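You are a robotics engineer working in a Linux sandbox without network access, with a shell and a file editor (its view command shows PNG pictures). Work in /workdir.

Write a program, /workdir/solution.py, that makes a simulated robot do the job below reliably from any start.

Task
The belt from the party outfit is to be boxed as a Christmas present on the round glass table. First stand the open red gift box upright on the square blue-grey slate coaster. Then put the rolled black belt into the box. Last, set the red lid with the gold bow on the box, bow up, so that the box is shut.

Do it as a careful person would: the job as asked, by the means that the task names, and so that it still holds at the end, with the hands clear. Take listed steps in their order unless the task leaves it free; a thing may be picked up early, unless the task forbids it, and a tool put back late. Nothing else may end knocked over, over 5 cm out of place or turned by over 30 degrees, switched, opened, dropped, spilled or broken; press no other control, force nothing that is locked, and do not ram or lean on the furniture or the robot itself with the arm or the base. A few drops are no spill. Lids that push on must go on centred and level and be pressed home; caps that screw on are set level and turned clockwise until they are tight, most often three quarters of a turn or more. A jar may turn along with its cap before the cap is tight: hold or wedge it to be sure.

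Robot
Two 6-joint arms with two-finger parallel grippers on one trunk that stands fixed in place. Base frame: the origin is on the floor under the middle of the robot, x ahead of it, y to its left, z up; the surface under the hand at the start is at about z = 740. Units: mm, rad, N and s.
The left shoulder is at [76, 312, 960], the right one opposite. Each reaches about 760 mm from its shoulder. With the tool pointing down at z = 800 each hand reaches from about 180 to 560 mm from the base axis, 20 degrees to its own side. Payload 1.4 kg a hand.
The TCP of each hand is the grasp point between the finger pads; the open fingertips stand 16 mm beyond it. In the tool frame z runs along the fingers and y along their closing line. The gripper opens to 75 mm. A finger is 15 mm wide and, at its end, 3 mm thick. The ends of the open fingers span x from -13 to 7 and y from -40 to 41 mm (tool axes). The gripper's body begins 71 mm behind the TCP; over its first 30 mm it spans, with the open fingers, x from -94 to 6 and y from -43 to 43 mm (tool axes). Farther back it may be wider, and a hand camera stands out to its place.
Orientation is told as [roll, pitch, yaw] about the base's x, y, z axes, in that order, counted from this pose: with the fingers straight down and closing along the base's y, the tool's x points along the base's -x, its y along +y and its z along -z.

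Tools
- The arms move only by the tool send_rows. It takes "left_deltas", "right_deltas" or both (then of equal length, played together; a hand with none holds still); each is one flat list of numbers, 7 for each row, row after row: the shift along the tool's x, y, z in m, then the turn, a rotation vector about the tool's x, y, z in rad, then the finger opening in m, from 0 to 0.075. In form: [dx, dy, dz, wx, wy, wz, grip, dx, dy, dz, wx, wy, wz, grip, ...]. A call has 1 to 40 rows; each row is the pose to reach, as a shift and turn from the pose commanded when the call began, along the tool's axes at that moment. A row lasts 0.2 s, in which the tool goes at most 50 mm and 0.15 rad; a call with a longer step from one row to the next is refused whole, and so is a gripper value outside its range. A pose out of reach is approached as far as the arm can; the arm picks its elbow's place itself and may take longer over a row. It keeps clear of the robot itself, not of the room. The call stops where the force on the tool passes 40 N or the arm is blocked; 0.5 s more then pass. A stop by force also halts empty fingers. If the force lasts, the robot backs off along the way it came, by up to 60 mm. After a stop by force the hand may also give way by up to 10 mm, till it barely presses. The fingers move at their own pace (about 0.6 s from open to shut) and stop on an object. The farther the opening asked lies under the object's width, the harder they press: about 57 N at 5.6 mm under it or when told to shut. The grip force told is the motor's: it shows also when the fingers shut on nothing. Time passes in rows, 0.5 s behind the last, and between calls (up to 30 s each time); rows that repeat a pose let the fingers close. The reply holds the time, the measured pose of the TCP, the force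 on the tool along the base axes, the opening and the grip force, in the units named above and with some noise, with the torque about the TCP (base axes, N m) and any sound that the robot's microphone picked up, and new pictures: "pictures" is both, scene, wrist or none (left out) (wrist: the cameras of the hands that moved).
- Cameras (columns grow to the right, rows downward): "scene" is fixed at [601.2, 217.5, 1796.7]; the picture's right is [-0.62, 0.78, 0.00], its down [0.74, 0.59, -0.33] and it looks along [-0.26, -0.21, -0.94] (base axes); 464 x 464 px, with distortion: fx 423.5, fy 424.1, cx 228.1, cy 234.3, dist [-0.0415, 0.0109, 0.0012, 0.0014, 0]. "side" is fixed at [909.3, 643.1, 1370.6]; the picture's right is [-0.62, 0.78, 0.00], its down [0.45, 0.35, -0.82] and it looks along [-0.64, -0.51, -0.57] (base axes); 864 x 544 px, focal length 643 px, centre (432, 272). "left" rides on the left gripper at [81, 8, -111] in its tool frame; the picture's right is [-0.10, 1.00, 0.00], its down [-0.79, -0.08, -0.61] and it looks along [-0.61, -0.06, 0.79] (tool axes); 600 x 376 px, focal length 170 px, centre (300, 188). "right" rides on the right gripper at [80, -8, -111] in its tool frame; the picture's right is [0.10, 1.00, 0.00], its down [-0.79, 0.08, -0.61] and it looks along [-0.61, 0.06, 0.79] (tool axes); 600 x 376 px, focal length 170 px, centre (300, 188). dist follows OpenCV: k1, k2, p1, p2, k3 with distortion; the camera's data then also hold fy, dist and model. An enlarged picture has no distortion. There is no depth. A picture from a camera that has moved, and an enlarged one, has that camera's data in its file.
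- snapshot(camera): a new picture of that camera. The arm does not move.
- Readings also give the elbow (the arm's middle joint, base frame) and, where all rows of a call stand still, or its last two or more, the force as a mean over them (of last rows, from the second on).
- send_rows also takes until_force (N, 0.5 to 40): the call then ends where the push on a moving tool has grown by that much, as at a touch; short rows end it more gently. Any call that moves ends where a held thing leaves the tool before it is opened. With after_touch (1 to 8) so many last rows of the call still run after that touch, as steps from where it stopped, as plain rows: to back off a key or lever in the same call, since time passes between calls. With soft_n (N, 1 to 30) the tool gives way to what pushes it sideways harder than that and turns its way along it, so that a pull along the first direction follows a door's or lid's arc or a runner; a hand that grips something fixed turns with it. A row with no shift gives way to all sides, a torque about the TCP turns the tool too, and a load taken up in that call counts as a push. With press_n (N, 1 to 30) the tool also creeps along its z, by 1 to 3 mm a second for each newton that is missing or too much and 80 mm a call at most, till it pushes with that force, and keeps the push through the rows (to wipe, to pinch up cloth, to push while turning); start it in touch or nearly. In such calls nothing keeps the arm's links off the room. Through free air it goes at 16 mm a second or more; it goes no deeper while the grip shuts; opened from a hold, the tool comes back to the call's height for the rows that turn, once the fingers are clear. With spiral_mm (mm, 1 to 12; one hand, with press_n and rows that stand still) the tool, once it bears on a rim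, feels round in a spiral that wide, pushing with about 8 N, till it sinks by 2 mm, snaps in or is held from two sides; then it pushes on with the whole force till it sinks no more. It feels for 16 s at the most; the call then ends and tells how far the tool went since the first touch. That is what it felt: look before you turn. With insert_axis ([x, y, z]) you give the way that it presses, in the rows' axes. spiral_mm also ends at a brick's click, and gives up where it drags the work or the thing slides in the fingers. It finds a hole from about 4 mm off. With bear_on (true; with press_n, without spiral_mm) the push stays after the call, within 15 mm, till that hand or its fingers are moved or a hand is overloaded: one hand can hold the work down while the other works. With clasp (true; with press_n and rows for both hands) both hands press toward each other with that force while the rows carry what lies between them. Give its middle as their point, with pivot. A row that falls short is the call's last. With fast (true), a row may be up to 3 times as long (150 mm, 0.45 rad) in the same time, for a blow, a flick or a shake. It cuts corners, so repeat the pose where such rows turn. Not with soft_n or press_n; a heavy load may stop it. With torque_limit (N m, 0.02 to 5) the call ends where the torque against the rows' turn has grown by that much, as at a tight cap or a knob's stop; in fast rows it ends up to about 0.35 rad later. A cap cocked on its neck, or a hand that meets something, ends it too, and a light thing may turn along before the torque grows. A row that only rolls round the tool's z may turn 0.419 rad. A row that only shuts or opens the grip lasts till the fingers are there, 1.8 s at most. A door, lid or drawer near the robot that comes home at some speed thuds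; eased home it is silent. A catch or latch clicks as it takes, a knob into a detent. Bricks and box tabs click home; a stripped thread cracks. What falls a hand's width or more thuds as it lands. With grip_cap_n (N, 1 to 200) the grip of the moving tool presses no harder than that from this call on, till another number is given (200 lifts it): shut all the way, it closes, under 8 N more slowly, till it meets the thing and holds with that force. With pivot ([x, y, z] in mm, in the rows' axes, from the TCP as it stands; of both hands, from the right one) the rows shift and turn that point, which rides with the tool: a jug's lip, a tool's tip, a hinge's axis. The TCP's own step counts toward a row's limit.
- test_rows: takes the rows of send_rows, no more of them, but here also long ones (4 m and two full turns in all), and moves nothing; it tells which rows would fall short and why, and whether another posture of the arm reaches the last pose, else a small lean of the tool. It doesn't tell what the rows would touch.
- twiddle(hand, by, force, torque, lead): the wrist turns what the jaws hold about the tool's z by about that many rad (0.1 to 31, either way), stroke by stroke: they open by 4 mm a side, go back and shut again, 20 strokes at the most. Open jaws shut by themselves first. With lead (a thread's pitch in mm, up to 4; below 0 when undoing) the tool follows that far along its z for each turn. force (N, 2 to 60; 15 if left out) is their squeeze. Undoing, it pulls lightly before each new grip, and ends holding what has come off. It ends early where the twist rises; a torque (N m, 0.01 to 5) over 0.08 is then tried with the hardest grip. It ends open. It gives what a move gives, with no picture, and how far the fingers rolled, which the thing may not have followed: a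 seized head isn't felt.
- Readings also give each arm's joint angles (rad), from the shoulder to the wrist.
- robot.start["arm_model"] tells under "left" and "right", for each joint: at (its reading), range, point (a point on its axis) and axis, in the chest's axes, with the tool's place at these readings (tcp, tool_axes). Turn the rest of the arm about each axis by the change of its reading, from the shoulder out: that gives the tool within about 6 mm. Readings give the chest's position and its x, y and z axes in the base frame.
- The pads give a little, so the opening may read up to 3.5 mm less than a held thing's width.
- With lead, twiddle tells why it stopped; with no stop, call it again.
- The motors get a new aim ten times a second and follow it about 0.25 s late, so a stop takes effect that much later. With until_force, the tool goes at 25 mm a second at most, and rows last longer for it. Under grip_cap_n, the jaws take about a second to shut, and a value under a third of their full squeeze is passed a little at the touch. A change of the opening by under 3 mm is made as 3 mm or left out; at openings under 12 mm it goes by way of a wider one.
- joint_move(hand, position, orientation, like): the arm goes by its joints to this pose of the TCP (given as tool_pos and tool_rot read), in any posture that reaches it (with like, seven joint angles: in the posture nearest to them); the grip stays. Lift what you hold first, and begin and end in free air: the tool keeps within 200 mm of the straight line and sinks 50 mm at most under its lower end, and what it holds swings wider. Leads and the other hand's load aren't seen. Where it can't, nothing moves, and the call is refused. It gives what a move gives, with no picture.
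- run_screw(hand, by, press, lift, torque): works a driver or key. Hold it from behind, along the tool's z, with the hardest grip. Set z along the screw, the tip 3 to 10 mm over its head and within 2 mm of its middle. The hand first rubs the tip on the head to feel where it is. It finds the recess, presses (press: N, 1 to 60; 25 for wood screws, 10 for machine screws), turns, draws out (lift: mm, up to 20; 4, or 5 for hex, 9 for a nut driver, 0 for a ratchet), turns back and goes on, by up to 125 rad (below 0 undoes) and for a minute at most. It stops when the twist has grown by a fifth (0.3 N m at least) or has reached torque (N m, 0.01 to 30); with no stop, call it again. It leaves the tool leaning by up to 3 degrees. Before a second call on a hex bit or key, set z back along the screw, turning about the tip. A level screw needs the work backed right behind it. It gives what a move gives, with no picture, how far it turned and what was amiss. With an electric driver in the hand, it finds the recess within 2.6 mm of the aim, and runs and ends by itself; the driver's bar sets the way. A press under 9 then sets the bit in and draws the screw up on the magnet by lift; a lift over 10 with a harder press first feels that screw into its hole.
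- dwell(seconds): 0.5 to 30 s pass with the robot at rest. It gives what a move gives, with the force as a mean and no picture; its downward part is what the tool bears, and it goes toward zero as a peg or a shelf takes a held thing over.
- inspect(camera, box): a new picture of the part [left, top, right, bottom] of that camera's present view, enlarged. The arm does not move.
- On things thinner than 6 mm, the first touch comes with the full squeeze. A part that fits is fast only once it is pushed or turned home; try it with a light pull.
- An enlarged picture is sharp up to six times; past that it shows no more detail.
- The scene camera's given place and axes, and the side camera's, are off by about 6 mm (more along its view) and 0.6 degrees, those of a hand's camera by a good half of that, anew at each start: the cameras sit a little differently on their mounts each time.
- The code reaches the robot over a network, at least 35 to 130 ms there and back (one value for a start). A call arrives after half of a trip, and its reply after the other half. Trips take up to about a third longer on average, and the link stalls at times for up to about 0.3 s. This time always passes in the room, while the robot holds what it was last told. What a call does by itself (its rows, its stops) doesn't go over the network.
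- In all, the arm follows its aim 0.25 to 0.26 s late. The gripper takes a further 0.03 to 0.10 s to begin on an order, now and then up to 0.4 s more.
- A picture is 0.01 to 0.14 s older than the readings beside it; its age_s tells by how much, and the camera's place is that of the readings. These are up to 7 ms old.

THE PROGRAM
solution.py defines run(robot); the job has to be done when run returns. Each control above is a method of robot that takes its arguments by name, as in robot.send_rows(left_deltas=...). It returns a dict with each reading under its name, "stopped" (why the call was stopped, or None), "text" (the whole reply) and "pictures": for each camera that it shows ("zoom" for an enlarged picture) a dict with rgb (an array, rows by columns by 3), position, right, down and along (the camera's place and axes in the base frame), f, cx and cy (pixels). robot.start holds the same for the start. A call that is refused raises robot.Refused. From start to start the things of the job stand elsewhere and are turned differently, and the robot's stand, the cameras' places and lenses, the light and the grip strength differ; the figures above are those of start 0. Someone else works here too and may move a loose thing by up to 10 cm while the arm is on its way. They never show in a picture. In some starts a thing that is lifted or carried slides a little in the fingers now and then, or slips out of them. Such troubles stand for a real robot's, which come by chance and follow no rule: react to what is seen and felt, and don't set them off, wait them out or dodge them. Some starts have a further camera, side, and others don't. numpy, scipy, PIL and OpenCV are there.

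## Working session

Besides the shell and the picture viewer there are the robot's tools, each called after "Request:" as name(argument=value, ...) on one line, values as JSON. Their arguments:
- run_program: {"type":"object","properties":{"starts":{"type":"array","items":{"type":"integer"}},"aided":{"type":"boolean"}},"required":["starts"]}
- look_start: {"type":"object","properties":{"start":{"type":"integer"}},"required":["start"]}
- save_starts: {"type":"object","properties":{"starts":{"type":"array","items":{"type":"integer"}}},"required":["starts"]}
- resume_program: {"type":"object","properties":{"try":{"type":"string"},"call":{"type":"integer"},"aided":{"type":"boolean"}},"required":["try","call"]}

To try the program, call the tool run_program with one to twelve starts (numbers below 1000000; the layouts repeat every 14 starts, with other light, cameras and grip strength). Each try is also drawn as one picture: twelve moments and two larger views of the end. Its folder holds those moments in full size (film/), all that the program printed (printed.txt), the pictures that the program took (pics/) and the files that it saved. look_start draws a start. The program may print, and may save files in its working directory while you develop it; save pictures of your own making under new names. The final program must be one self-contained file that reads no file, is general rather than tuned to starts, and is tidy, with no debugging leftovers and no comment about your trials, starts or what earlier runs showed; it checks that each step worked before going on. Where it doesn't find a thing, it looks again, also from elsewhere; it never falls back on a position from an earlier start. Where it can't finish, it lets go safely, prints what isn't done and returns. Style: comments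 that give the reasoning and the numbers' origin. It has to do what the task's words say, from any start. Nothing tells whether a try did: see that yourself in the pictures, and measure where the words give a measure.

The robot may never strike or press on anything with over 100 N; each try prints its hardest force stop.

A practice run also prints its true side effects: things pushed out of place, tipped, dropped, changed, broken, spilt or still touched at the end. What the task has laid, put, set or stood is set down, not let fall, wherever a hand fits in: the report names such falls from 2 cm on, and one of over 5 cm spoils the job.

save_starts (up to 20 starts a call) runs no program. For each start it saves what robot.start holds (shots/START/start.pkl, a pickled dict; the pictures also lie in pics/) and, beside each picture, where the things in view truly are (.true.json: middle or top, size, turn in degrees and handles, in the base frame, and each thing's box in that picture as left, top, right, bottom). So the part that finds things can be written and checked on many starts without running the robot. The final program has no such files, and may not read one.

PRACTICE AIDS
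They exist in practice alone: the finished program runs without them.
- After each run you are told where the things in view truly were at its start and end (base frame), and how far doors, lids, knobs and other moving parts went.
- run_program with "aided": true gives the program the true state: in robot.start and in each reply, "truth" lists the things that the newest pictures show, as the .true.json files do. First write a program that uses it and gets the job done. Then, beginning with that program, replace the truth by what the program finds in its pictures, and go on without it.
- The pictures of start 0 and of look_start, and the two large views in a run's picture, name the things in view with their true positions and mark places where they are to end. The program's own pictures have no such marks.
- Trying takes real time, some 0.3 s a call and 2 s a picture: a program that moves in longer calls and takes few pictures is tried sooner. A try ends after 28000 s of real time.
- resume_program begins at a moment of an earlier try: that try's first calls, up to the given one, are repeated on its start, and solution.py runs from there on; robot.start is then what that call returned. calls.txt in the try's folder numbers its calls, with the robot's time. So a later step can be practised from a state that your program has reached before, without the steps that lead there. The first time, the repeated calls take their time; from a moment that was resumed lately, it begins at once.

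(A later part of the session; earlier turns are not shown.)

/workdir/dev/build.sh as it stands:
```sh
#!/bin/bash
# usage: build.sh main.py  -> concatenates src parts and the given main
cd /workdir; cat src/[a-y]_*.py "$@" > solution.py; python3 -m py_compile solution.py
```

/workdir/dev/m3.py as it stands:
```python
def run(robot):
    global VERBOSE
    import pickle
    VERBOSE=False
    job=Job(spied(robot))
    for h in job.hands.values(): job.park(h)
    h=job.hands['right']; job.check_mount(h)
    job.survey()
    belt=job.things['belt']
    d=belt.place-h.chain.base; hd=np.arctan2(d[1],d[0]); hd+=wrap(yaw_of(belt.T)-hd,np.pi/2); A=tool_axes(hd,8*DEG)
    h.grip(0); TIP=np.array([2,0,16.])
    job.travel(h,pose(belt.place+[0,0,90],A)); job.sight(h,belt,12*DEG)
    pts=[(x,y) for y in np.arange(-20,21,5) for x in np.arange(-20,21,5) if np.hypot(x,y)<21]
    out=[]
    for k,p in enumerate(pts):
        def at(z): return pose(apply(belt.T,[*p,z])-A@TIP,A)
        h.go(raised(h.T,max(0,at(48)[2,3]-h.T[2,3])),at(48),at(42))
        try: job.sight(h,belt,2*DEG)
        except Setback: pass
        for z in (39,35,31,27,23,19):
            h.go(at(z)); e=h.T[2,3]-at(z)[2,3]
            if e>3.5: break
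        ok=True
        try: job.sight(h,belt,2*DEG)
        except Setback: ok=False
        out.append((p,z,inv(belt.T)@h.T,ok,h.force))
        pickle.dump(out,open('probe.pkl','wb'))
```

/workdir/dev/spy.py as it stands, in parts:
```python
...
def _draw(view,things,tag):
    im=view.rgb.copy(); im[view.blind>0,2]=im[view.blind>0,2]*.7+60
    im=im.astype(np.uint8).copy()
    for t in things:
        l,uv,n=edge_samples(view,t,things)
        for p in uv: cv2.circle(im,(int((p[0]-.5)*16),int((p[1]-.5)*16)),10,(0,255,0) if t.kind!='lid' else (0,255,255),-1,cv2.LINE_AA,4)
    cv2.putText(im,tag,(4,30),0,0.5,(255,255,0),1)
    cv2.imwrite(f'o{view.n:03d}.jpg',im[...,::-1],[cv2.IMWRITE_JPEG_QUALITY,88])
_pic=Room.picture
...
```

```bash
cd /workdir; cat src/e_fit.py src/f_find.py
```

```text
# ---------------------------------------------------------------- fitting models to edges

# The things, measured in enlarged pictures (mm). Each has its origin under its middle.
TABLE = 740.0
BOX_HALF, BOX_HEIGHT, BOX_RIM, BOX_ROUND = 65.3, 97.1, 1.2, 1.2
LID_HALF, LID_HEIGHT, LID_ROUNDS, RIBBON_HALF = 69.2, 30.1, (0.85, 4.5, 2.9), 9.4
COASTER_HALF, COASTER_HEIGHT = 47.0, 4.0
BOW_TURN, BOW_HALF_LENGTH, BOW_HALF_WIDTH, BOW_TOP = 8 * DEG, 45.0, 9.2, 52.0
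# The belt is a spiral that ends on its x axis; the buckle is a wire frame standing on edge.
BELT_END, BELT_PITCH, BELT_TURNS, BELT_HEIGHT = 43.2, 4.97, 4.25, 38.0
BUCKLE = np.array([[45.5, -12.3, 36.5], [77.5, 4.3, 36.5]])
BUCKLE_TURN = 27.4 * DEG

# A finger's outline as its own hand's camera sees it, from the pad's plane outward (tool
# frame): two lines on its back, two on its front edge. Triangulated from pictures.
FINGER_LINES = np.array([[[6.7, 2.99, 11.8], [6.6, 6.33, -6.5]], [[7.15, 5.26, -8.75], [6.3, 19.88, -42.56]],
                         [[-2.0, 0.19, 15.95], [-16.85, 0.01, -0.1]], [[-21.6, 0.37, -5.4], [-43.2, 1.83, -29.3]]])

SIDES = np.array([[1.0, 0, 0], [0, 1.0, 0], [-1.0, 0, 0], [0, -1.0, 0]])
STANDING = np.array([30, 30, 0.3, 0.002, 0.002, 0.3])    # what a fit may change, as sigmas:
FREE = np.array([30, 30, 30, 0.3, 0.3, 0.3])             # shift in mm, then turn in rad


class Thing:
    def __init__(self, kind, T):
        self.kind, self.T = kind, T

    @property
    def place(self):
        return self.T[:3, 3]

    def seen(self, view):
        """The share of its edge points that the last fit found; a handful proves nothing."""
        return self.found[view] / max(self.due[view], 25)


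def straight(a, b, outward, spacing=4.0, trim=3.0):
    """Sample points along an edge, with its direction and the side away from the red."""
    length = np.linalg.norm(b - a)
    s = np.linspace(trim, length - trim, max(3, int(length / spacing)))[:, None]
    along = (b - a) / length
    return a + s * along, np.tile(along, (len(s), 1)), np.tile(outward, (len(s), 1))


def skyline(a, b, n1, n2, radius, eye):
    """The outline of the rounded edge a-b between two faces, if it is one from `eye`."""
    a, b = a - radius * (n1 + n2), b - radius * (n1 + n2)
    normal = unit(np.cross(b - a, eye - a))
    normal *= np.sign(normal @ (n1 + n2))
    if min(normal @ n1, normal @ n2) < 0:
        return []
    return [straight(a + radius * normal, b + radius * normal, normal, trim=3.0 + radius)]


def block_outline(half, height, rounds, eye):
    """Outline of a square block whose lower, upright and upper edges are rounded by `rounds`."""
    edges = []
    for n, t in zip(SIDES, np.roll(SIDES, -1, axis=0)):
        a, b = half * (n - t), half * (n + t)
        edges += skyline(b, b + height * UP, n, t, rounds[1], eye)
        edges += skyline(a, b, n, -UP, rounds[0], eye)
        edges += skyline(a + height * UP, b + height * UP, n, UP, rounds[2], eye)
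    return edges


def model_edges(kind, eye):
    """Edges of a thing that show from `eye`, all in its own frame."""
    if kind == "belt":
        # Not edges but bright lines: the top of each turn and the buckle's upper and lower wire.
        edges = [straight(*(BUCKLE - drop * UP), about_z(BUCKLE_TURN)[:, 1], 2.0) for drop in (0, 35)]
        edges.append(straight(BUCKLE[1], BUCKLE[1] - 35 * UP, about_z(BUCKLE_TURN)[:, 0], 2.0))
        angle = -np.arange(0.1, 2 * np.pi * BELT_TURNS - 0.2, 0.17)
        out = np.c_[np.cos(angle), np.sin(angle), 0 * angle]
        radius = BELT_END + BELT_PITCH * angle[:, None] / (2 * np.pi)
        edges.append((out * radius + BELT_HEIGHT * UP, np.cross(UP, out), out))
        wires = [behind_block(e[0], eye, np.eye(4), [-42, -42, 0], [42, 42, BELT_HEIGHT]) for e in edges[:3]]
        edges[:3] = [[part[~hid] for part in e] for e, hid in zip(edges, wires)]
    elif kind == "finger":
        edges = [straight(*line, out * SIDES[1], 1.2, 1.0) for line, out in zip(FINGER_LINES, (1, 1, -1, -1))]
    elif kind == "coaster":
        edges = block_outline(COASTER_HALF, COASTER_HEIGHT, [0.5] * 3, eye)
    elif kind == "box":
        edges = block_outline(BOX_HALF, BOX_HEIGHT, [BOX_ROUND] * 3, eye)
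        # The red card ends at the inside of the rim, where the white lining begins.
        inner = BOX_HALF - BOX_RIM
        for n, t in zip(SIDES, np.roll(SIDES, -1, axis=0)):
            if eye[2] > BOX_HEIGHT + 5:
                edges.append(straight(inner * (n - t) + BOX_HEIGHT * UP, inner * (n + t) + BOX_HEIGHT * UP, -n))
    elif kind == "lid":
        edges = block_outline(LID_HALF, LID_HEIGHT, LID_ROUNDS, eye)
        # The flat ribbon runs along the lid's y axis; the bow hides its middle.
        for x in (-1, 1):
            for y in (-1, 1):
                if eye[2] > LID_HEIGHT + 20:
                    edges.append(straight(np.array([x * RIBBON_HALF, y * 24, LID_HEIGHT + 0.4]),
                                          np.array([x * RIBBON_HALF, y * 66, LID_HEIGHT + 0.4]), -x * SIDES[0]))
    return [np.concatenate(part) for part in zip(*edges)]


def extent(kind):
    """Half width and height of the block that a thing fills."""
    return {"box": (BOX_HALF, BOX_HEIGHT), "lid": (LID_HALF, LID_HEIGHT),
            "coaster": (COASTER_HALF, COASTER_HEIGHT), "belt": (BELT_END * 0.85, BELT_HEIGHT)}[kind]


def behind_block(points, eye, T, low, high):
    """Which points are hidden from `eye` by the block low..high of frame T."""
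    origin, ends = apply(inv(T), eye), apply(inv(T), points)
    ray = ends - origin
    ray = np.where(np.abs(ray) < 1e-9, 1e-9, ray)
    s1, s2 = (np.asarray(low) - origin) / ray, (np.asarray(high) - origin) / ray
    enter, leave = np.minimum(s1, s2).max(-1), np.maximum(s1, s2).min(-1)
    return (enter < leave) & (enter < 1) & (leave > 0)


def edge_samples(view, thing, things):
    """Model points that should show in the picture: in the thing's frame, as pixels,
    and the edges' normals in the picture."""
    eye = view.T[:3, 3]
    local, along, outward = model_edges(thing.kind, apply(inv(thing.T), eye))
    points = apply(thing.T, local)
    uv = view.project(points)
    tangent = unit(view.project(apply(thing.T, local + along)) - uv)
    normal = np.stack([-tangent[:, 1], tangent[:, 0]], -1)
    normal *= np.sign(np.sum(normal * (view.project(apply(thing.T, local + outward)) - uv), -1))[:, None]
    keep = view.shows(points)
    for other in things:
        if other is not thing and other.kind in ("box", "lid", "belt"):
            half, height = extent(other.kind)
            keep &= ~behind_block(points, eye, other.T, [-half - 1, -half - 1, 0], [half + 1, half + 1, height + 1])
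    return local[keep], uv[keep], normal[keep]


def find_edges(view, kind, uv, normal, reach, scale):
    """Searches `reach` pixels to either side; gives each edge's offset and whether it was found."""
    steps = np.arange(-reach - 4, reach + 4.01, 0.5)
    across = np.stack([-normal[:, 1], normal[:, 0]], -1)
    line = uv[:, None] + steps[None, :, None] * normal[:, None]
    colour = sum(view.sample(line + k * across[:, None]) for k in (-1.0, 0.0, 1.0)) / 3
    if kind == "belt":
        width = 0.9 * scale
        light = np.log(colour.mean(-1) + 15)
        slope = -ndimage.gaussian_filter1d(light, max(1.5, 2 * width), axis=1, order=2) * max(1.5, 2 * width) ** 2
        fitting, least = np.minimum(slope, 0.1 + 0.1 * slope), 0.025
    elif kind == "finger":
        slope = ndimage.gaussian_filter1d(np.log(colour.mean(-1) + 10), 2.0, axis=1, order=1)
        fitting, least = np.minimum(slope, 0.04 + 0.1 * slope), 0.012
    elif kind == "coaster":
        slope = np.linalg.norm(ndimage.gaussian_filter1d(colour, 2.0, axis=1, order=1), axis=-1)
        fitting, least = slope, 1.0
    else:
        # Red minus green is linear in the pixel values, so blur does not shift its edge.
        slope = -ndimage.gaussian_filter1d(colour[..., 0] - colour[..., 1], 1.6, axis=1, order=1)
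        red = redness(colour)
        inner = ndimage.maximum_filter1d(red, 7, axis=1, origin=3)
        outer = ndimage.minimum_filter1d(red, 7, axis=1, origin=-3)
        fitting, least = np.minimum(slope, 8 + 0.1 * slope) * ((inner > 0.16) & (outer < 0.33) & (inner > outer + 0.1)), 1.5
    peak = (slope >= np.roll(slope, 1, axis=1)) & (slope > np.roll(slope, -1, axis=1))
    score = fitting * peak * (np.abs(steps) <= reach) * (1 - 0.5 * (steps / reach) ** 2) * view.inside(line)
    rows, best = np.arange(len(uv)), np.clip(np.argmax(score, axis=1), 1, len(steps) - 2)
    a, b, c = (slope[rows, best + k] for k in (-1, 0, 1))
    fine = np.clip(0.5 * (a - c) / np.minimum(a - 2 * b + c, -1e-6), -0.5, 0.5)
    return steps[best] + 0.5 * fine, score[rows, best] > least


def fit(views, things, loose, reaches):
    """Moves things and cameras until the models lie on the pictures' edges.

    `loose` lists what may move, as (members, sigma): each group moves as one, about its first
    member, and sigma is what is to be expected (shifts in mm, then turns in rad). `reaches`
    are the search widths in mm, round by round. Each thing then has, per view, `due` (edge
    points that should show) and `found` (those that were found in place)."""
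    slot = {id(m): k for k, (members, _) in enumerate(loose) for m in members}
    leaders = [members[0] for members, _ in loose]
    firsts = [m.T.copy() for m in leaders]
    stiffness = np.concatenate([sigma for _, sigma in loose]) ** -2.0
    for reach_mm in reaches:
        marks = []
        for view in views:
            for thing in things:
                local, uv, normal = edge_samples(view, thing, things)
                if len(local) < 5:
                    continue
                scale = view.f[0] / np.median(view.depth(apply(thing.T, local)))
                # The belt's turns are 5 mm apart, so a wider search would jump to the next one.
                reach = np.ceil(max(2.0, scale * (min(reach_mm, 2.0) if thing.kind == "belt" else reach_mm)))
                offset, found = find_edges(view, thing.kind, uv, normal, reach, scale)
                marks.append((view, thing, local, uv + offset[:, None] * normal, normal, found, reach, scale))
        for tighten in (1.0, 0.6, 0.4, 0.3, 0.3):
            H = np.diag(stiffness)
            drift = [[*(m.T[:3, 3] - T[:3, 3]), *turn_vector(m.T @ inv(T))] for m, T in zip(leaders, firsts)]
            g = -stiffness * np.concatenate(drift)
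            for thing in things:
                thing.due, thing.found = dict.fromkeys(views, 0), dict.fromkeys(views, 0)
            for view, thing, local, mark, normal, found, reach, scale in marks:
                points = apply(thing.T, local)
                uv = view.project(points)
                miss = np.sum((mark - uv) * normal, -1)
                noise = np.hypot(0.4, 0.25 * scale)     # px: the edge finder's and the model's
                # Errors along one edge go together, so each point counts as 3 times that noise.
                weight = found / (1 + (miss / max(noise, 0.5 * tighten * reach)) ** 2) ** 2 / (3 * noise) ** 2
                pull = np.stack([np.sum((view.project(points + 0.1 * e) - uv) * normal, -1) for e in np.eye(3)], -1) * 10
                J = np.zeros((len(points), len(loose), 6))
                for member, sign in ((thing, 1), (view, -1)):
                    if id(member) in slot:
                        k = slot[id(member)]
                        J[:, k] += sign * np.hstack([pull, np.cross(points - leaders[k].T[:3, 3], pull)])
                J = J.reshape(len(points), -1)
                H += J.T @ (weight[:, None] * J)
                g += J.T @ (weight * miss)
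                thing.due[view], thing.found[view] = len(points), np.sum(found & (np.abs(miss) < 2 * noise))
            for (members, _), step in zip(loose, np.linalg.solve(H, g).reshape(-1, 6)):
                pivot = members[0].T[:3, 3]
                motion = pose(pivot + step[:3], turn(step[3:])) @ pose(-pivot)
                for m in members:
                    m.T = motion @ m.T
    return np.sqrt(np.diag(np.linalg.inv(H))).reshape(-1, 6)


def swing_onto(view, things, widest):
    """Coarse step before a fit: turns the camera by up to `widest` until the outlines of the
    red things lie on red-to-other edges."""
    red = np.clip((redness(view.rgb) - 0.2) / 0.2, 0, 1)
    for span, count in ((widest, 8), (widest / 5, 3)):
        blur = span / count * view.f[0] * 0.7
        soft = cv2.GaussianBlur(red, (0, 0), blur)
        inner, outer = [], []
        for thing in things:
            if thing.kind in ("box", "lid"):
                local, uv, normal = edge_samples(view, thing, things)
                inner.append(uv - 1.5 * blur * normal)
                outer.append(uv + 1.5 * blur * normal)
        if sum(map(len, inner)) < 10:
            return
        rays = [np.c_[(np.concatenate(uv)[::2] - view.centre) / view.f, np.ones(len(np.concatenate(uv)[::2]))]
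                for uv in (inner, outer)]
        ticks = np.linspace(-span, span, 2 * count + 1)
        turns = np.stack(np.meshgrid(ticks, ticks, ticks[::2]), -1).reshape(-1, 3)
        R = Rotation.from_rotvec(turns).as_matrix()
        uv_in, uv_out = (view.pixels(100 * (ray @ R)) for ray in rays)
        contrast = (view.sample(uv_in, soft) - view.sample(uv_out, soft)) * view.inside(uv_in) * view.inside(uv_out)
        score = np.maximum(contrast, -0.1).mean(1) * (1 - 0.1 * np.sum((turns / span) ** 2, -1))
        view.T = view.T @ pose(R=R[np.argmax(score)])


# ---------------------------------------------------------------- finding things anew

class TopView:
    """A picture redrawn as seen from straight above, true to scale at one height of a frame."""

    def __init__(self, view, frame, height, x_range, y_range, cell):
        self.frame, self.cell = frame, cell
        self.x, self.y = np.meshgrid(np.arange(*x_range, cell), np.arange(*y_range, cell))
        points = apply(frame, np.stack([self.x, self.y, np.full_like(self.x, height)], -1))
        uv = view.project(points)
        self.shown = view.shows(points)
        shrink = cell * view.f[0] / np.median(np.abs(view.depth(points)))
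        self.rgb = view.sample(uv, cv2.GaussianBlur(view.rgb, (0, 0), 0.4 * shrink) if shrink > 1.5 else None)

    def grid(self, reach, yaw):
        """Coordinates in the frame of a thing turned by `yaw`, for drawing a template."""
        ticks = np.arange(-int(reach / self.cell), int(reach / self.cell) + 1) * self.cell
        x, y = np.meshgrid(ticks, ticks)
        return np.cos(yaw) * x + np.sin(yaw) * y, np.cos(yaw) * y - np.sin(yaw) * x

    def mean(self, image, template):
        """The mean of `image` under the template at each place; what isn't shown counts as 0."""
        shown = self.shown if image.ndim == 2 else self.shown[..., None]
        return cv2.filter2D((image * shown).astype(np.float32), -1, np.float32(template / np.sum(template)),
                            borderType=cv2.BORDER_CONSTANT)

    def best(self, yaws, scores, count, apart=40.0):
        """The best places as (score, pose)."""
        scores = np.array(scores)
        score, which, found = scores.max(0), scores.argmax(0), []
        for _ in range(count):
            at = np.unravel_index(np.argmax(score), score.shape)
            found.append((score[at], self.frame @ pose([self.x[at], self.y[at], 0], about_z(yaws[which[at]]))))
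            score = np.where(np.hypot(self.x - self.x[at], self.y - self.y[at]) < apart, -np.inf, score)
        return found


def band(u, v, middle, width, half_length):
    """Template of a soft-edged strip along v at u = middle."""
    return np.clip(1.5 - np.abs(u - middle) / (width / 2), 0, 1) * (np.abs(v) < half_length)


def four_sides(u, v):
    return (u, v), (v, u), (-u, v), (-v, u)


def spot_box(top, count):
    """A square of red rim round a lining that isn't red."""
    red = redness(top.rgb)
    yaws, scores = np.arange(0, 90, 3) * DEG, []
    for yaw in yaws:
        sides = [top.mean(red, band(a, b, BOX_HALF + 0.5, 4, 58)) - top.mean(red, band(a, b, BOX_HALF - 9, 6, 50))
                 for a, b in four_sides(*top.grid(100, yaw))]
        scores.append(np.sqrt(np.clip(sides, 0, 0.25)).mean(0))
    return top.best(yaws, scores, count)


def spot_lid(top, count):
    """Four red quarters, parted by the ribbon and, for a shorter way, by the bow."""
    red = np.clip((redness(top.rgb) - 0.2) / 0.15, 0, 1)
    yaws, scores = np.arange(0, 180, 6) * DEG, []
    for yaw in yaws:
        u, v = top.grid(110, yaw)
        far = np.maximum(np.abs(u), np.abs(v))
        ribbon = (np.abs(u) < RIBBON_HALF) & (far < LID_HALF)
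        scores.append(top.mean(red, (far < LID_HALF) & ~ribbon) - 0.3 * top.mean(red, ribbon & (far > 45))
                      - 0.3 * top.mean(red, (far > LID_HALF) & (far < LID_HALF + 10)))
    return top.best(yaws, scores, count)


def spot_coaster(top, count):
    """A blue-grey square that stands out on all four sides."""
    colour = np.log(top.rgb + 10)
    blue = colour[..., 2] - colour[..., 0]
    yaws, scores = np.arange(0, 90, 5) * DEG, []
    for yaw in yaws:
        u, v = top.grid(80, yaw)
        steps = []
        for a, b in four_sides(u, v):
            step = top.mean(colour, band(a, b, COASTER_HALF - 5, 5, 40)) - top.mean(colour, band(a, b, COASTER_HALF + 5, 5, 40))
            steps.append(np.clip(np.abs(step).max(-1), 0, 0.5) * (step[..., 2] - step[..., 0] > -0.05))
        face = np.maximum(np.abs(u), np.abs(v)) < COASTER_HALF - 5
        tint = top.mean(blue, face)
        uneven = np.sqrt(np.maximum(top.mean(colour[..., 2] ** 2, face) - top.mean(colour[..., 2], face) ** 2, 0))
        scores.append(np.sqrt(steps).mean(0) + np.clip(tint, -0.3, 0.2) - uneven)
    return top.best(yaws, scores, count)


def spot_belt(top, count):
    """A dark, colourless ring whose edges all run round one middle."""
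    light = np.log(top.rgb.mean(-1) + 10)
    tint = np.abs(np.log((top.rgb[..., 0] + 10) / (top.rgb[..., 2] + 10)))
    u, v = top.grid(70, 0)
    r = np.hypot(u, v)
    ring, around = (r > 24) & (r < 41), (r > 50) & (r < 64)
    gx, gy = (cv2.Sobel(light, -1, *order) / 8 for order in ((1, 0), (0, 1)))
    strength = gx ** 2 + gy ** 2 + 0.03 ** 2
    coil, angle = np.float32((r > 19) & (r < 46)), 2 * np.arctan2(v, u)
    roundness = sum(cv2.filter2D(np.float32(part / strength * top.shown), -1, np.float32(coil * wave / coil.sum()))
                    for part, wave in ((gx ** 2 - gy ** 2, np.cos(angle)), (2 * gx * gy, np.sin(angle))))
    darker = np.clip(top.mean(light, around) - top.mean(light, ring), -0.3, 0.3)
    return top.best([0.0], [roundness + 0.5 * darker - 0.3 * top.mean(tint, ring)], count)


def centre_belt(view, T, reach):
    """Shifts T by up to `reach` onto the spiral in a close picture: (score, pose)."""
    top = TopView(view, T, BELT_HEIGHT, (-reach - 50, reach + 50), (-reach - 50, reach + 50), 0.7)
    light = np.log(top.rgb.mean(-1) + 15)
    lines = cv2.GaussianBlur(light, (0, 0), 1.0) - cv2.GaussianBlur(light, (0, 0), 3.5)
    lines = np.float32(lines / np.sqrt(cv2.GaussianBlur(lines ** 2, (0, 0), 7.0) + 0.03 ** 2) * top.shown)
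    # Turning a spiral only shifts the phase of its lines, so their strength gives the middle.
    u, v = top.grid(45, 0)
    coil = (np.hypot(u, v) > 23) & (np.hypot(u, v) < 41)
    phase = 2 * np.pi * np.hypot(u, v) / BELT_PITCH - np.arctan2(v, u)
    strength = np.hypot(*(cv2.filter2D(lines, -1, np.float32(wave(phase) * coil / coil.sum())) for wave in (np.cos, np.sin)))
    return top.best([0.0], [np.where(np.hypot(top.x, top.y) <= reach, strength, 0)], 1)[0]


def aim_buckle(view, T):
    """Turns T onto the buckle, which is thin yellow metal: brighter than both its sides."""
    scale = view.f[0] / view.depth(T[:3, 3])
    metal = cv2.GaussianBlur(np.log(view.rgb[..., :2].mean(-1) + 15), (0, 0), 0.5 * scale)
    disc = cv2.getStructuringElement(cv2.MORPH_ELLIPSE, (int(5 * scale) * 2 + 1,) * 2)
    glint = cv2.morphologyEx(metal, cv2.MORPH_TOPHAT, disc)
    wires = np.concatenate([np.linspace(*(BUCKLE - drop * UP), 16)[2:] for drop in (0, 0, 35)])
    turned = [T @ pose(R=about_z(yaw)) for yaw in np.arange(0, 360, 1.5) * DEG]
    points = np.array([apply(K, wires) for K in turned])
    shine = (np.minimum(view.sample(view.project(points), glint), 0.6) * view.shows(points)).mean(1)
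    return turned[np.argmax(ndimage.gaussian_filter1d(shine, 1.0, mode="wrap"))]


SPOTTERS = {"box": spot_box, "lid": spot_lid, "coaster": spot_coaster, "belt": spot_belt}


def candidates(view, kind, count, floor=TABLE):
    """Likely places of a thing standing on `floor`, anywhere within reach of the arms."""
    top = TopView(view, pose([0, 0, floor]), extent(kind)[1], (130, 930), (-480, 500), 2.5)
    return SPOTTERS[kind](top, count)
```

```bash
cd /workdir; cat src/g_shape.py src/h_plan.py
```

```text
# ---------------------------------------------------------------- shapes, for keeping clear

# A finger from the side (tool x, z), measured in the hand cameras' pictures.
FINGER = [(7, 16), (-3, 16), (-46, -30), (-84, -48), (-94, -52), (-94, -70), (7, -70)]
BOX_WALL, BOX_FLOOR, BELT_HOLE, LID_DEPTH = 3.3, 4.0, 21.0, 27.0


def along(corners, spacing, closed=True):
    """Points on the lines that join the corners."""
    corners = np.array(corners, float)
    ends = zip(corners, np.roll(corners, -1, axis=0)) if closed else zip(corners, corners[1:])
    return np.concatenate([np.linspace(a, b, 2 + int(np.linalg.norm(b - a) / spacing))[:-1] for a, b in ends] + [corners[-1:]])


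def block_points(low, high, spacing):
    """Points on the twelve edges of a block."""
    (x0, y0, z0), (x1, y1, z1) = low, high
    ring = [(x0, y0), (x1, y0), (x1, y1), (x0, y1)]
    return np.concatenate([along([(*c, z) for c in ring], spacing) for z in (z0, z1)]
                          + [along([(*c, z0), (*c, z1)], spacing, False) for c in ring])


def gripper_parts(side, opening):
    """Two fingers, body, wrist, camera stick and camera, each as (points, radius)."""
    x, z = along(FINGER, 8).T
    thickness = np.interp(z, [-46, -7, 16], [22, 6.5, 3]) * np.interp(x, [-45, -10], [0.6, 1.0])
    fingers = [(np.concatenate([np.c_[x, k * (opening / 2 + t), z] for t in (0 * z, thickness)]), 0.0) for k in (-1, 1)]
    return fingers + [(block_points((-94, -43, -101), (6, 43, -70), 9), 0.0),
                      (along([(-44, 0, -115), (-44, 0, -190)], 20, False), 36.0),
                      (along([(-15, 0, -117), (84, 8 * side, -114)], 10, False), 10.0),
                      (np.array([[84, 8 * side, -114]]), 17.0)]


def hull_points(kind):
    """Points on the outside of a thing, its underside included."""
    if kind == "belt":
        angle = np.arange(0, 360, 12) * DEG
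        ring = (BELT_END + 1.5 - angle[::-1] * BELT_PITCH / (2 * np.pi))[:, None] * np.c_[np.cos(angle), np.sin(angle), 0 * angle]
        top = np.concatenate([ring, np.linspace(*(BUCKLE * [1.02, 1, 0]), 5)])
        return np.concatenate([top, top + BELT_HEIGHT * UP])
    half, height = extent(kind)
    x, y = np.meshgrid(*[np.linspace(-half, half, 7)] * 2)
    return np.concatenate([block_points((-half, -half, 0), (half, half, height), 16), np.c_[x.ravel(), y.ravel(), 0 * x.ravel()]])


def hand_balls(side, opening, kind=None, hold=None):
    """The gripper, and what it holds, as points in the tool frame and their radii."""
    parts = gripper_parts(side, opening) + ([(apply(hold, hull_points(kind)), 0.0)] if kind else [])
    return np.concatenate([p for p, _ in parts]), np.concatenate([np.full(len(p), r) for p, r in parts])


def beyond(*overs):
    """Signed distance from a shape, given how far a point lies beyond each of its bounds."""
    overs = np.array(overs)
    return np.linalg.norm(np.maximum(overs, 0), axis=0) + np.minimum(overs.max(0), 0)


def distance(thing, points):
    """Signed distance of points from a thing."""
    p = apply(inv(thing.T), points)
    x, y, z = np.abs(p[..., 0]), np.abs(p[..., 1]), p[..., 2]
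    if thing.kind == "table":
        return z
    if thing.kind == "beam":
        return beyond(x - 115, y - 410, z - 925)
    half, height = extent(thing.kind)
    if thing.kind == "belt":
        coil = beyond(np.hypot(x, y) - BELT_END - 1, BELT_HOLE - np.hypot(x, y), z - height)
        u, v, _ = np.abs(np.moveaxis((p - BUCKLE.mean(0)) @ about_z(BUCKLE_TURN), -1, 0))
        return np.minimum(coil, beyond(u - 20, v - 2, z - height))
    square = beyond(x - half, y - half)
    if thing.kind == "box":
        return np.minimum(beyond(square, -square - BOX_WALL, z - height), beyond(square, z - BOX_FLOOR))
    if thing.kind == "lid":
        u, v, _ = np.abs(np.moveaxis(p @ about_z(BOW_TURN), -1, 0))
        return np.minimum(beyond(square, z - height), beyond(u - BOW_HALF_LENGTH, v - BOW_HALF_WIDTH, z - BOW_TOP))
    return beyond(square, z - height)


def clearance(T, balls, obstacles):
    """The least distance of the balls, placed at one pose or many, from the obstacles."""
    points = balls[0] @ np.swapaxes(T[..., :3, :3], -1, -2) + T[..., None, :3, 3]
    return np.min([(distance(thing, points) - balls[1]).min(-1) for thing in obstacles], axis=0)


# The robot's own beam, which carries the arms, counts as solid down to the floor.
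FIXTURES = [Thing("table", pose([0, 0, TABLE])), Thing("beam", pose())]

# ---------------------------------------------------------------- choosing grips and ways

# Finger openings (mm): on the way to a thing, with it held, and to let go of it.
OPEN = {"box": 44.0, "belt": 52.0, "lid": 75.0}
HELD = {"box": 3.0, "belt": 21.0, "lid": 18.0}
LOOSE = {"box": 30.0, "belt": 32.0, "lid": 50.0}
# How far the hand rises from a seat: clear of the box's rim, its inside, or the bow.
RISE = {"box": 45.0, "belt": 108.0, "lid": 45.0}
HOVER = 55.0        # this far over a grip, the fingertips are 20 to 35 mm over the thing
PITCHES = np.arange(15, 61, 5) * DEG

# `take` is the tool in the thing's frame before the fingers shut, `hold` after; `seat` is
# where the thing is to go.
Move = namedtuple("Move", "cost hand take hold seat")


def grips(kind):
    """All ways to hold a thing, as (take, hold, cost). Pitching the fingers forward lengthens
    the reach, but brings the hand's camera down toward the table."""
    for pitch in PITCHES:
        awkward = ((pitch - 25 * DEG) / (45 * DEG)) ** 2
        for back in (pose(), pose(R=about_z(np.pi))):
            if kind == "box":
                # One finger inside, one outside a wall, 12 mm down. Away from the wall's
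                # middle the box hangs on the pads' friction, so that is second choice.
                for wall in range(4):
                    middle = pose(R=about_z(wall * np.pi / 2)) @ pose([0, BOX_HALF - BOX_WALL / 2, BOX_HEIGHT - 12])
                    for early in (0, 12, 24):
                        T = middle @ back @ pose([-early, 0, 0], tool_axes(0, pitch))
                        yield T, T, awkward + early / 40
            elif kind == "belt":
                # One finger in the hole, one outside, beside the buckle: with the buckle in a
                # corner of the box, only there is room for the outer finger.
                for angle in np.array([-65, -55, -45, 25, 35, 45, 55, 65]) * DEG:
                    outer = BELT_END + 1.3 + BELT_PITCH * (angle % -(2 * np.pi)) / (2 * np.pi)
                    wall = pose(R=about_z(angle)) @ pose([outer - 9, 0, BELT_HEIGHT - 3], about_z(np.pi / 2))
                    T = wall @ back @ pose([-4, 0, 0], tool_axes(0, pitch))
                    yield T, T, awkward
            else:
                # Across the bow, the fingertips 3 mm over the lid. Taken askew, the lid turns
                # on the glass until the bow lies along the pads.
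                height = LID_HEIGHT + 3 + 16 * np.cos(pitch) + 7 * np.sin(pitch)
                for early in (0, 10, 20):
                    spot = pose(R=about_z(BOW_TURN)) @ back @ pose([-early, 0, height])
                    tool = pose([-8 * np.sin(pitch), 0, 0], tool_axes(0, pitch))
                    for skew in np.arange(-40, 41, 10) * DEG:
                        yield spot @ pose(R=about_z(skew)) @ tool, spot @ tool, awkward + early / 40 + (skew / 0.6) ** 2


def strain(margin):
    """Cost of a joint margin. The hand's own error eats up to 0.2 rad of it."""
    return np.where(margin > 0.02, (0.15 / (np.abs(margin) + 0.05)) ** 2, np.inf)


def crowding(room):
    """Cost of a clearance; under 4 mm the shapes, which are points 8 mm apart, may cross."""
    return np.where(room > 4, (9 / np.maximum(room, 1)) ** 2, np.inf)


def moves(hand, thing, others, seats):
    """The ways for one hand to bring a thing to one of the seats (pose, cost), cheapest first."""
    takes, holds, cost = map(np.array, zip(*grips(thing.kind)))
    poses, seat_cost = map(np.array, zip(*seats))
    at = thing.T @ takes
    cost = cost + strain(np.minimum(hand.margin(at), hand.margin(raised(at, HOVER))))
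    balls = hand_balls(hand.side, OPEN[thing.kind])
    for k in np.flatnonzero(np.isfinite(cost)):
        # The thing itself is tried 6 mm lower, as the fingertips are meant to come close to the lid.
        cost[k] += crowding(min(clearance(at[k], balls, others + FIXTURES), clearance(raised(at[k], 6), balls, [thing])))
    keep = np.isfinite(cost)
    takes, holds, at = takes[keep], holds[keep], poses[None] @ holds[keep, None]
    cost = cost[keep, None] + seat_cost + strain(np.minimum(hand.margin(at), hand.margin(raised(at, RISE[thing.kind]))))
    # Clearance at the seat is slow to work out, so it is added only while it can still matter.
    balls, found = hand_balls(hand.side, LOOSE[thing.kind]), []
    for g, s in zip(*np.unravel_index(np.argsort(cost, axis=None)[:np.isfinite(cost).sum()], cost.shape)):
        if len(found) >= 5 and cost[g, s] > found[4].cost:
            break
        extra = crowding(clearance(at[g, s], balls, others + FIXTURES))
        if np.isfinite(extra):
            found = sorted(found + [Move(cost[g, s] + extra, hand, takes[g], holds[g], poses[s])], key=lambda m: m.cost)[:5]
    return found


def route(hand, start, end, balls, obstacles):
    """Poses from start to end, as low as the obstacles allow, or None. The wrist goes round
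    the arm's foot, where it stays within reach, and a level load stays level."""
    def polar(T):
        x, y, z = apply(T, WRIST_IN_TOOL) - hand.chain.base
        heading = yaw_of(T[:3, :3] @ DOWNWARD)
        return np.array([np.hypot(x, y), np.arctan2(y, x), z, wrap(heading - np.arctan2(y, x))]), pose(R=about_z(-heading)) @ T

    (a, A), (b, B) = polar(start), polar(end)
    steps = np.linspace(0, 1, 3 + int(max(gap(start, end)[0], 200 * abs(a[3] - b[3])) / 15))
    spacing, lifts = max(gap(start, end)[0], 60) / len(steps), np.arange(0, 200, 10.0)
    least = min(0.02, hand.margin(start), hand.margin(end)) - 0.02
    ways = []
    for bulge in (0, -50, 50, -100):
        path = []
        for s in steps:
            radius, azimuth, height, heading = a + s * (b - a) + [bulge * np.sin(np.pi * s), 0, 0, 0]
            R = about_z(azimuth + heading) @ between(A, B, s)[:3, :3]
            path.append(pose(hand.chain.base + about_z(azimuth) @ [radius, 0, height] - R @ WRIST_IN_TOOL, R))
        room = np.array([clearance(raised(T, lifts), (balls[0][::2], balls[1][::2]), obstacles) for T in path])
        for wanted in (24, 16, 8):
            need = np.where(room < wanted, lifts + 10, 0).max(1)
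            need = np.max(need - 1.2 * spacing * np.abs(np.subtract.outer(*[np.arange(len(steps))] * 2)), axis=1)
            lifted = raised(np.array(path), need)
            if need.max() <= lifts[-1] and hand.margin(lifted).min() > least:
                ways.append((need.max() + 0.4 * abs(bulge) + 8 * (24 - wanted), list(lifted) + [end]))
                break
        if ways and ways[-1][0] <= 20:
            break
    return min(ways, key=lambda way: way[0])[1] if ways else None


def room_for(kind, T, others):
    """Cost of the distance between a thing at T and the others."""
    points = hull_points(kind)
    return crowding(clearance(T, (points, 0), others + FIXTURES[1:]) / 2)


def seats_on_coaster(things, hands):
    """The box may stand turned any way. The right arm has to reach into it and over it later,
    which from afar it can only do along a wall."""
    coaster = things["coaster"]
    x, y, _ = coaster.place - hands["right"].chain.base
    far = np.clip((np.hypot(x, y) - 400) / 150, 0.2, 1.5)
    others = [things[kind] for kind in ("belt", "lid") if kind in things]
    for yaw in np.arange(0, 360, 7.5) * DEG:
        T = pose([*coaster.place[:2], TABLE + COASTER_HEIGHT], about_z(np.arctan2(y, x) + yaw))
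        yield T, far * np.sin(2 * yaw) ** 2 + room_for("box", T, others)


def seats_in_box(box):
    """With its buckle the belt is as long as the box is wide inside, so the buckle must point
    into a corner, and the coil lie a little off the middle toward the opposite one."""
    top = hull_points("belt")
    top = top[top[:, 2] > 0]
    for corner in range(4):
        for turned in np.array([-6, 0, 6]) * DEG:
            for x in (-11, -8, -5):
                for y in (-11, -8, -5):
                    T = box.T @ pose(R=about_z(corner * np.pi / 2)) @ pose([x, y, BOX_FLOOR], about_z(43 * DEG + turned))
                    yield T, crowding(clearance(T, (top, 0), [box]))


def seats_on_box(box):
    for side in range(4):
        yield box.T @ pose([0, 0, BOX_HEIGHT - LID_DEPTH], about_z(side * np.pi / 2)), 0.0
```

```bash
cd /workdir; cat src/i_room.py src/j_job.py
```

```text
# ---------------------------------------------------------------- looking

# What a fit may change (shifts in mm, then turns in rad), from the errors the manual gives.
CAMERA_ERROR = np.array([7, 7, 10, 0.012, 0.012, 0.012])
HAND_ERROR = np.array([15, 15, 15, 0.08, 0.08, 0.08])
MOUNT_ERROR = np.array([4, 3, 4, 0.006, 0.006, 0.006])
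NUDGE = np.array([3, 3, 0.3, 0.002, 0.002, 0.03])
ROUGH = np.array([30, 30, 10, 0.015, 0.015, 0.3])
# The share of a thing's edge points that must be found to believe in it.
BELIEF = {"box": 0.6, "lid": 0.6, "coaster": 0.6, "belt": 0.45}


class Room:
    """What is known of the things, and the ways to find out more. All places are those that
    the scene camera gives; the hands are placed against the things by their own cameras."""

    def __init__(self, robot):
        self.robot, self.things = robot, {}
        self.hands = {name: Hand(robot, name) for name in ("left", "right")}
        self.lenses = {name: View(picture) for name, picture in robot.start["pictures"].items()}
        for name, hand in self.hands.items():
            hand.mount = inv(hand.read) @ self.lenses[name].T

    def others(self, *left_out):
        return [thing for thing in self.things.values() if thing not in left_out]

    def picture(self, camera, *subjects):
        """A new picture, enlarged on the subjects if there are any, with the robot blotted out."""
        lens = self.lenses[camera]
        if camera in self.hands:
            lens.T = self.hands[camera].T @ self.hands[camera].mount
        if subjects:
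            points = np.concatenate([apply(thing.T, 1.2 * hull_points(thing.kind) - 3 * UP) for thing in subjects])
            uv = np.clip(lens.project(points), 0, [lens.wide, lens.height])
            low, high = np.floor(uv.min(0)), np.ceil(uv.max(0))
            if (high - low).min() < 12:
                return self.picture(camera)
            view = View(self.robot.inspect(camera=camera, box=[int(x) for x in (*low, *high)])["pictures"]["zoom"])
        else:
            view = View(self.robot.snapshot(camera=camera)["pictures"][camera])
        view.T = lens.T
        for hand in self.hands.values():
            parts = gripper_parts(hand.side, hand.width)
            if hand.name == camera:
                for points, _ in parts[:2]:
                    view.blot(apply(hand.T, points), 3.0)
                continue
            for points, radius in parts:
                view.blot(apply(hand.T, points), radius + 8.0)
            joints = hand.chain.joints(hand.chain.inverse(hand.read)[0]) + hand.shift
            for k in range(3):
                view.blot(joints[k:k + 2], 45.0)
        return view

    def check_mount(self, hand):
        """A hand's camera sits some millimetres off its given place; the fingers show by how much."""
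        hand.grip(60.0)
        lens = self.lenses[hand.name]
        lens.T = hand.mount
        u, v = lens.project(np.array([7.0, 0.0, 16.0]))
        box = [int(u - 100), int(v - 30), int(u + 100), int(v + 95)]
        view = View(self.robot.inspect(camera=hand.name, box=box)["pictures"]["zoom"])
        view.T = hand.mount
        fingers = [Thing("finger", pose([0, side * hand.width / 2, 0], np.diag([1, side, 1]))) for side in (-1, 1)]
        fit([view], fingers, [([view], MOUNT_ERROR)], (8, 6, 4, 3, 2, 1, 1))
        if min(finger.seen(view) for finger in fingers) > 0.5:
            hand.mount = view.T

    def examine(self, kind, T, camera="scene"):
        """Takes a close look for a thing near T. Gives it, with the picture, if it is there."""
        thing = Thing(kind, T)
        view = self.picture(camera, thing)
        if kind == "belt":
            score, T = centre_belt(view, T, 22)
            if score < 0.2:
                return None, view
            guesses = [aim_buckle(view, T)]
        else:
            guesses = [T, T @ pose(R=about_z(np.pi / 2))][:2 if kind == "lid" else 1]
        tried = [Thing(kind, guess) for guess in guesses]
        for thing in tried:
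            in_front = [other for other in self.things.values() if other.kind != kind]
            fit([view], [thing] + in_front, [([thing], ROUGH)], (12, 8, 5, 3, 1.5, 1))
        thing = max(tried, key=lambda t: t.seen(view))
        return (thing if thing.seen(view) > BELIEF[kind] else None), view

    def search(self, kind, wide, camera="scene"):
        """Examines the likeliest places in a picture of the whole table."""
        taken = [other for other in self.things.values() if other.kind not in (kind, "coaster")]
        for _, T in candidates(wide, kind, 5):
            if all(np.hypot(*(T[:2, 3] - other.place[:2])) > 55 for other in taken):
                thing, view = self.examine(kind, T, camera)
                if thing:
                    return thing, view
        return None, None

    def level(self, thing, view):
        """Sets a thing flat on what it stands on, keeping it on its edges in the picture."""
        box, coaster, floor = self.things.get("box"), self.things.get("coaster"), TABLE
        if thing.kind == "belt" and box and np.abs(apply(inv(box.T), thing.place)[:2]).max() < 40:
            floor = box.place[2] + BOX_FLOOR
        elif thing.kind != "coaster" and coaster and np.abs(apply(inv(coaster.T), thing.place)[:2]).max() < COASTER_HALF:
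            floor = TABLE + COASTER_HEIGHT
        ray = apply(thing.T, UP * extent(thing.kind)[1]) - view.T[:3, 3]
        thing.T = pose(thing.place + ray * (floor - thing.place[2]) / ray[2], about_z(yaw_of(thing.T)))
        fit([view], [thing] + self.others(thing), [([thing], STANDING)], (3, 1.5, 1))

    def survey(self):
        """Finds all four things for the first time. Their known sizes, and that they stand on
        one level top, also correct the scene camera's pose."""
        wide, views = self.picture("scene"), []
        for kind in ("lid", "box", "belt", "coaster"):
            thing, view = self.search(kind, wide)
            if thing:
                self.things[kind] = thing
                self.level(thing, view)
                views.append(view)
        things = self.others()
        fit(views, things, [([self.lenses["scene"]] + views, CAMERA_ERROR)] + [([t], STANDING) for t in things], (2, 1.5, 1))

    def refind(self, kind):
        """Looks where the thing was, and failing that, all over the table."""
        thing, view = self.examine(kind, self.things.pop(kind).T) if kind in self.things else (None, None)
        if not thing:
            thing, view = self.search(kind, self.picture("scene"))
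        if not thing:
            raise Setback(f"the {kind} is not to be seen")
        self.things[kind] = thing
        self.level(thing, view)
        return thing

    def sight(self, hand, target, widest=5 * DEG):
        """Places the hand against the target and its neighbours by the hand's own camera."""
        tcp, before = Thing("hand", hand.T), (hand.T, target.T)
        load = [hand.load] if hand.load else []
        things = [t for t in self.others() if t.kind != "belt" or t in (target, hand.load)]
        squares = [t for t in things if t.kind != "belt"]
        wide = self.picture(hand.name)
        swing_onto(wide, [t for t in squares if t not in load], widest)
        tcp.T = wide.T @ inv(hand.mount)
        if load:
            hand.load.T = tcp.T @ hand.hold
        fit([wide], squares, [([tcp, wide] + load, HAND_ERROR)], (12, 8, 5, 3, 2))
        hand.T = tcp.T
        close = self.picture(hand.name, target)
        if target.kind == "belt":
            # The spiral's lines only match at the right scale, so several heights are tried.
            _, T = max((centre_belt(close, raised(target.T, dz), 28) for dz in range(-12, 13, 4)), key=lambda m: m[0])
            for member in (tcp, wide, close):
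                member.T = raised(member.T, target.place[2] - T[2, 3])
            target.T = raised(T, target.place[2] - T[2, 3])
        fit([wide, close], things, [([tcp, wide, close] + load, HAND_ERROR), ([target], NUDGE)], (4, 2.5, 1.5, 1))
        far, turned = gap(tcp.T, hand.read)
        if target.seen(close) < 0.8 * BELIEF[target.kind] or far > 45 or turned > 10 * DEG:
            hand.T, target.T = before
            raise Setback(f"the {target.kind} is not where it was")
        hand.T = tcp.T

    def check_load(self, hand):
        """Measures how the held thing sits in the fingers; it may have slid or be gone."""
        load, before = hand.load, hand.load.T
        view = self.picture(hand.name, load)
        if load.kind == "belt":
            load.T = centre_belt(view, load.T, 12)[1]
        fit([view], [load], [([load], FREE)], (12, 8, 5, 3, 2, 1.5, 1))
        if load.seen(view) < 0.6 * BELIEF[load.kind] or gap(before, load.T)[0] > 20 or hand.width < HELD[load.kind] - 8:
            load.T, hand.load = before, None
            raise Setback(f"the {load.kind} is not in the fingers")
        hand.hold = inv(hand.T) @ load.T

    def watch_load(self, hand):
        """Places the hand by where the scene camera sees its load."""
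        tcp, load = Thing("hand", hand.T), hand.load
        view = self.picture("scene", load)
        fit([view], self.others(), [([tcp, load], HAND_ERROR / 2)], (16, 10, 6, 3, 1.5, 1))
        if load.seen(view) > 0.5:
            hand.T = tcp.T
        load.T = hand.T @ hand.hold

# ---------------------------------------------------------------- handling

class Job(Room):

    def travel(self, hand, end, step=35.0):
        load = (hand.load.kind, hand.hold) if hand.load else ()
        balls = hand_balls(hand.side, hand.width, *load)
        path = route(hand, hand.T, end, balls, self.others(hand.load) + FIXTURES)
        if path is None:
            raise Setback(f"the {hand.name} hand has no free way")
        hand.go(*path, step=step)

    def park(self, hand):
        """Takes the hand out beside the beam, where it hides nothing from the scene camera."""
        spot = shifted(pose([190, hand.side * 440, 990], tool_axes(hand.side * 0.7, 0.1)) @ hand.twist, hand.shift)
        if gap(hand.T, spot)[0] > 20:
            self.travel(hand, spot, 45.0)

    def choose(self, thing, seats, hands):
        """The cheapest move for which there is also a free way."""
        others = self.others(thing)
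        for move in sorted((m for hand in hands for m in moves(hand, thing, others, seats)), key=lambda m: m.cost):
            balls = hand_balls(move.hand.side, HELD[thing.kind], thing.kind, inv(move.hold))
            start, end = raised(thing.T @ move.take, 25), raised(move.seat @ move.hold, RISE[thing.kind])
            if route(move.hand, start, end, balls, others + FIXTURES):
                return move
        raise Setback(f"no hand can bring the {thing.kind} to its place")

    def pick(self, thing, seats):
        """Takes a thing in a way that lets it be put on one of the seats."""
        move = self.choose(thing, seats, self.hands.values())
        hand = move.hand
        hand.opening = OPEN[thing.kind]
        self.travel(hand, raised(thing.T @ move.take, HOVER))
        self.sight(hand, thing, 12 * DEG)
        # Now that the hand's error is known, another grip may suit it better.
        move = self.choose(thing, seats, [hand])
        if gap(hand.T, raised(thing.T @ move.take, HOVER))[1] > 10 * DEG:
            self.travel(hand, raised(thing.T @ move.take, HOVER))
            self.sight(hand, thing)
        # A last look comes just over the thing, as someone may have moved it meanwhile.
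        hand.go(raised(thing.T @ move.take, HOVER - 5), raised(thing.T @ move.take, HOVER - 18))
        self.sight(hand, thing, 3 * DEG)
        take = thing.T @ move.take
        hand.go(raised(take, HOVER - 22), take)
        hand.settle(take, 2.5)
        if gap(hand.T, take)[0] > 6:
            raise Setback(f"the fingers did not get down beside the {thing.kind}")
        hand.grip(0.0)
        hand.load, hand.hold = thing, inv(move.hold)
        thing.T = hand.T @ hand.hold
        self.check_load(hand)
        hand.go(raised(hand.T, 25))
        self.check_load(hand)
        return move

    def let_go(self, hand):
        kind = hand.load.kind
        hand.load = None
        hand.grip(LOOSE[kind])
        hand.go(raised(hand.T, RISE[kind]))

    def stand_box(self):
        box, coaster = self.refind("box"), self.refind("coaster")
        move = self.pick(box, list(seats_on_coaster(self.things, self.hands)))
        hand = move.hand
        over = raised(move.seat, 25)
        self.travel(hand, over @ inv(hand.hold), 20.0)
        self.check_load(hand)
        self.watch_load(hand)
        hand.settle(raised(move.seat, 12) @ inv(hand.hold))
        self.watch_load(hand)
        hand.go(raised(move.seat, 8) @ inv(hand.hold), raised(move.seat, -4) @ inv(hand.hold), step=5.0)
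        self.let_go(hand)
        self.park(hand)
        self.refind("box")

    def pack_belt(self):
        box, belt = self.refind("box"), self.refind("belt")
        move = self.pick(belt, list(seats_in_box(box)))
        hand, seat = move.hand, inv(box.T) @ move.seat
        self.travel(hand, raised(box.T @ seat, RISE["belt"]) @ inv(hand.hold), 20.0)
        self.check_load(hand)
        self.sight(hand, box)
        for height in (RISE["belt"] - 8, 50):
            hand.settle(raised(box.T @ seat, height) @ inv(hand.hold))
            self.sight(hand, box, 2 * DEG)
        hand.go(raised(box.T @ seat, 42) @ inv(hand.hold), raised(box.T @ seat, -3) @ inv(hand.hold), step=7.0)
        self.let_go(hand)
        self.park(hand)
        self.refind("box")
```

```bash
cd /workdir; sed -i "s/cv2.imwrite(f'o{view.n:03d}.jpg'/cv2.imwrite(f'o{getattr(view,\"n\",SPY.n):03d}.jpg'/" dev/spy.py; grep -n imwrite dev/spy.py; dev/build.sh dev/spy.py dev/m3.py; python3 -c "import ast;ast.parse(open('solution.py').read())"; cat dev/lib.py; cat dev/show.py; cat dev/m1.py
```

```text
28:    cv2.imwrite(f'o{getattr(view,"n",SPY.n):03d}.jpg',im[...,::-1],[cv2.IMWRITE_JPEG_QUALITY,88])
import glob,pickle,sys,os,time,json
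for _f in sorted(glob.glob('/workdir/src/[a-y]_*.py')): exec(compile(open(_f).read(),_f,'exec'))
sys.path.insert(0,'/workdir/dev')
from montage import mont,save
np.set_printoptions(precision=2,suppress=True,linewidth=170)
NAMES={'gift box':'box','gift box lid':'lid','slate coaster':'coaster','rolled belt':'belt'}
def truth_thing(t):
    T=pose([*t['centre'][:2],t['foot_top_z'][0]],about_z(t['yaw']*DEG))
    if t['name']=='rolled belt': T=T@pose([-17,0,0]); T[2,3]=round((T[2,3]+1)/4)*4
    return Thing(NAMES[t['name']],T)
def layout(i):
    s=pickle.load(open(f'/workdir/shots/{i}/start.pkl','rb')); th={}
    for f in glob.glob(f'/workdir/shots/{i}/pics/*.true.json'):
        th.update({NAMES[t['name']]:truth_thing(t) for t in json.load(open(f))['things'] if 'centre' in t and t['name'] in NAMES})
    return s,th
def draw(view,things,k=1):
    im=view.rgb.copy(); im[view.blind>0,2]=im[view.blind>0,2]*.7+70
    im=cv2.resize(im.astype(np.uint8),None,fx=k,fy=k,interpolation=cv2.INTER_CUBIC).copy()
    for t in things:
        l,uv,n=edge_samples(view,t,things)
        for p in uv: cv2.circle(im,(int((p[0]*k-.5)*16),int((p[1]*k-.5)*16)),12,(0,255,0) if t.kind!='lid' else (0,255,255),-1,cv2.LINE_AA,4)
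    return im
import sys,glob,os; sys.path.insert(0,'/workdir/dev')
from montage import *
# show.py run pattern cols [idx...]
run=sys.argv[1]; run=glob.glob(f'/workdir/runs/{run}*')[0]
fs=sorted(glob.glob(f'{run}/{sys.argv[2]}'))
if len(sys.argv)>4: fs=[fs[int(k)] for k in sys.argv[4:]]
ims=[]
for f in fs:
    i=cv2.imread(f)[...,::-1].copy(); cv2.putText(i,os.path.basename(f)[:-4],(4,14),0,0.5,(0,255,0),1); ims.append(i)
save('/workdir/view/z.png',mont(ims,int(sys.argv[3]))); print(len(fs))
def run(robot):
    job=Job(spied(robot))
    try:
        for h in job.hands.values(): job.park(h)
        job.survey()
        job.stand_box()
        job.pack_belt()
    except Setback as e: print('SETBACK',e)
```

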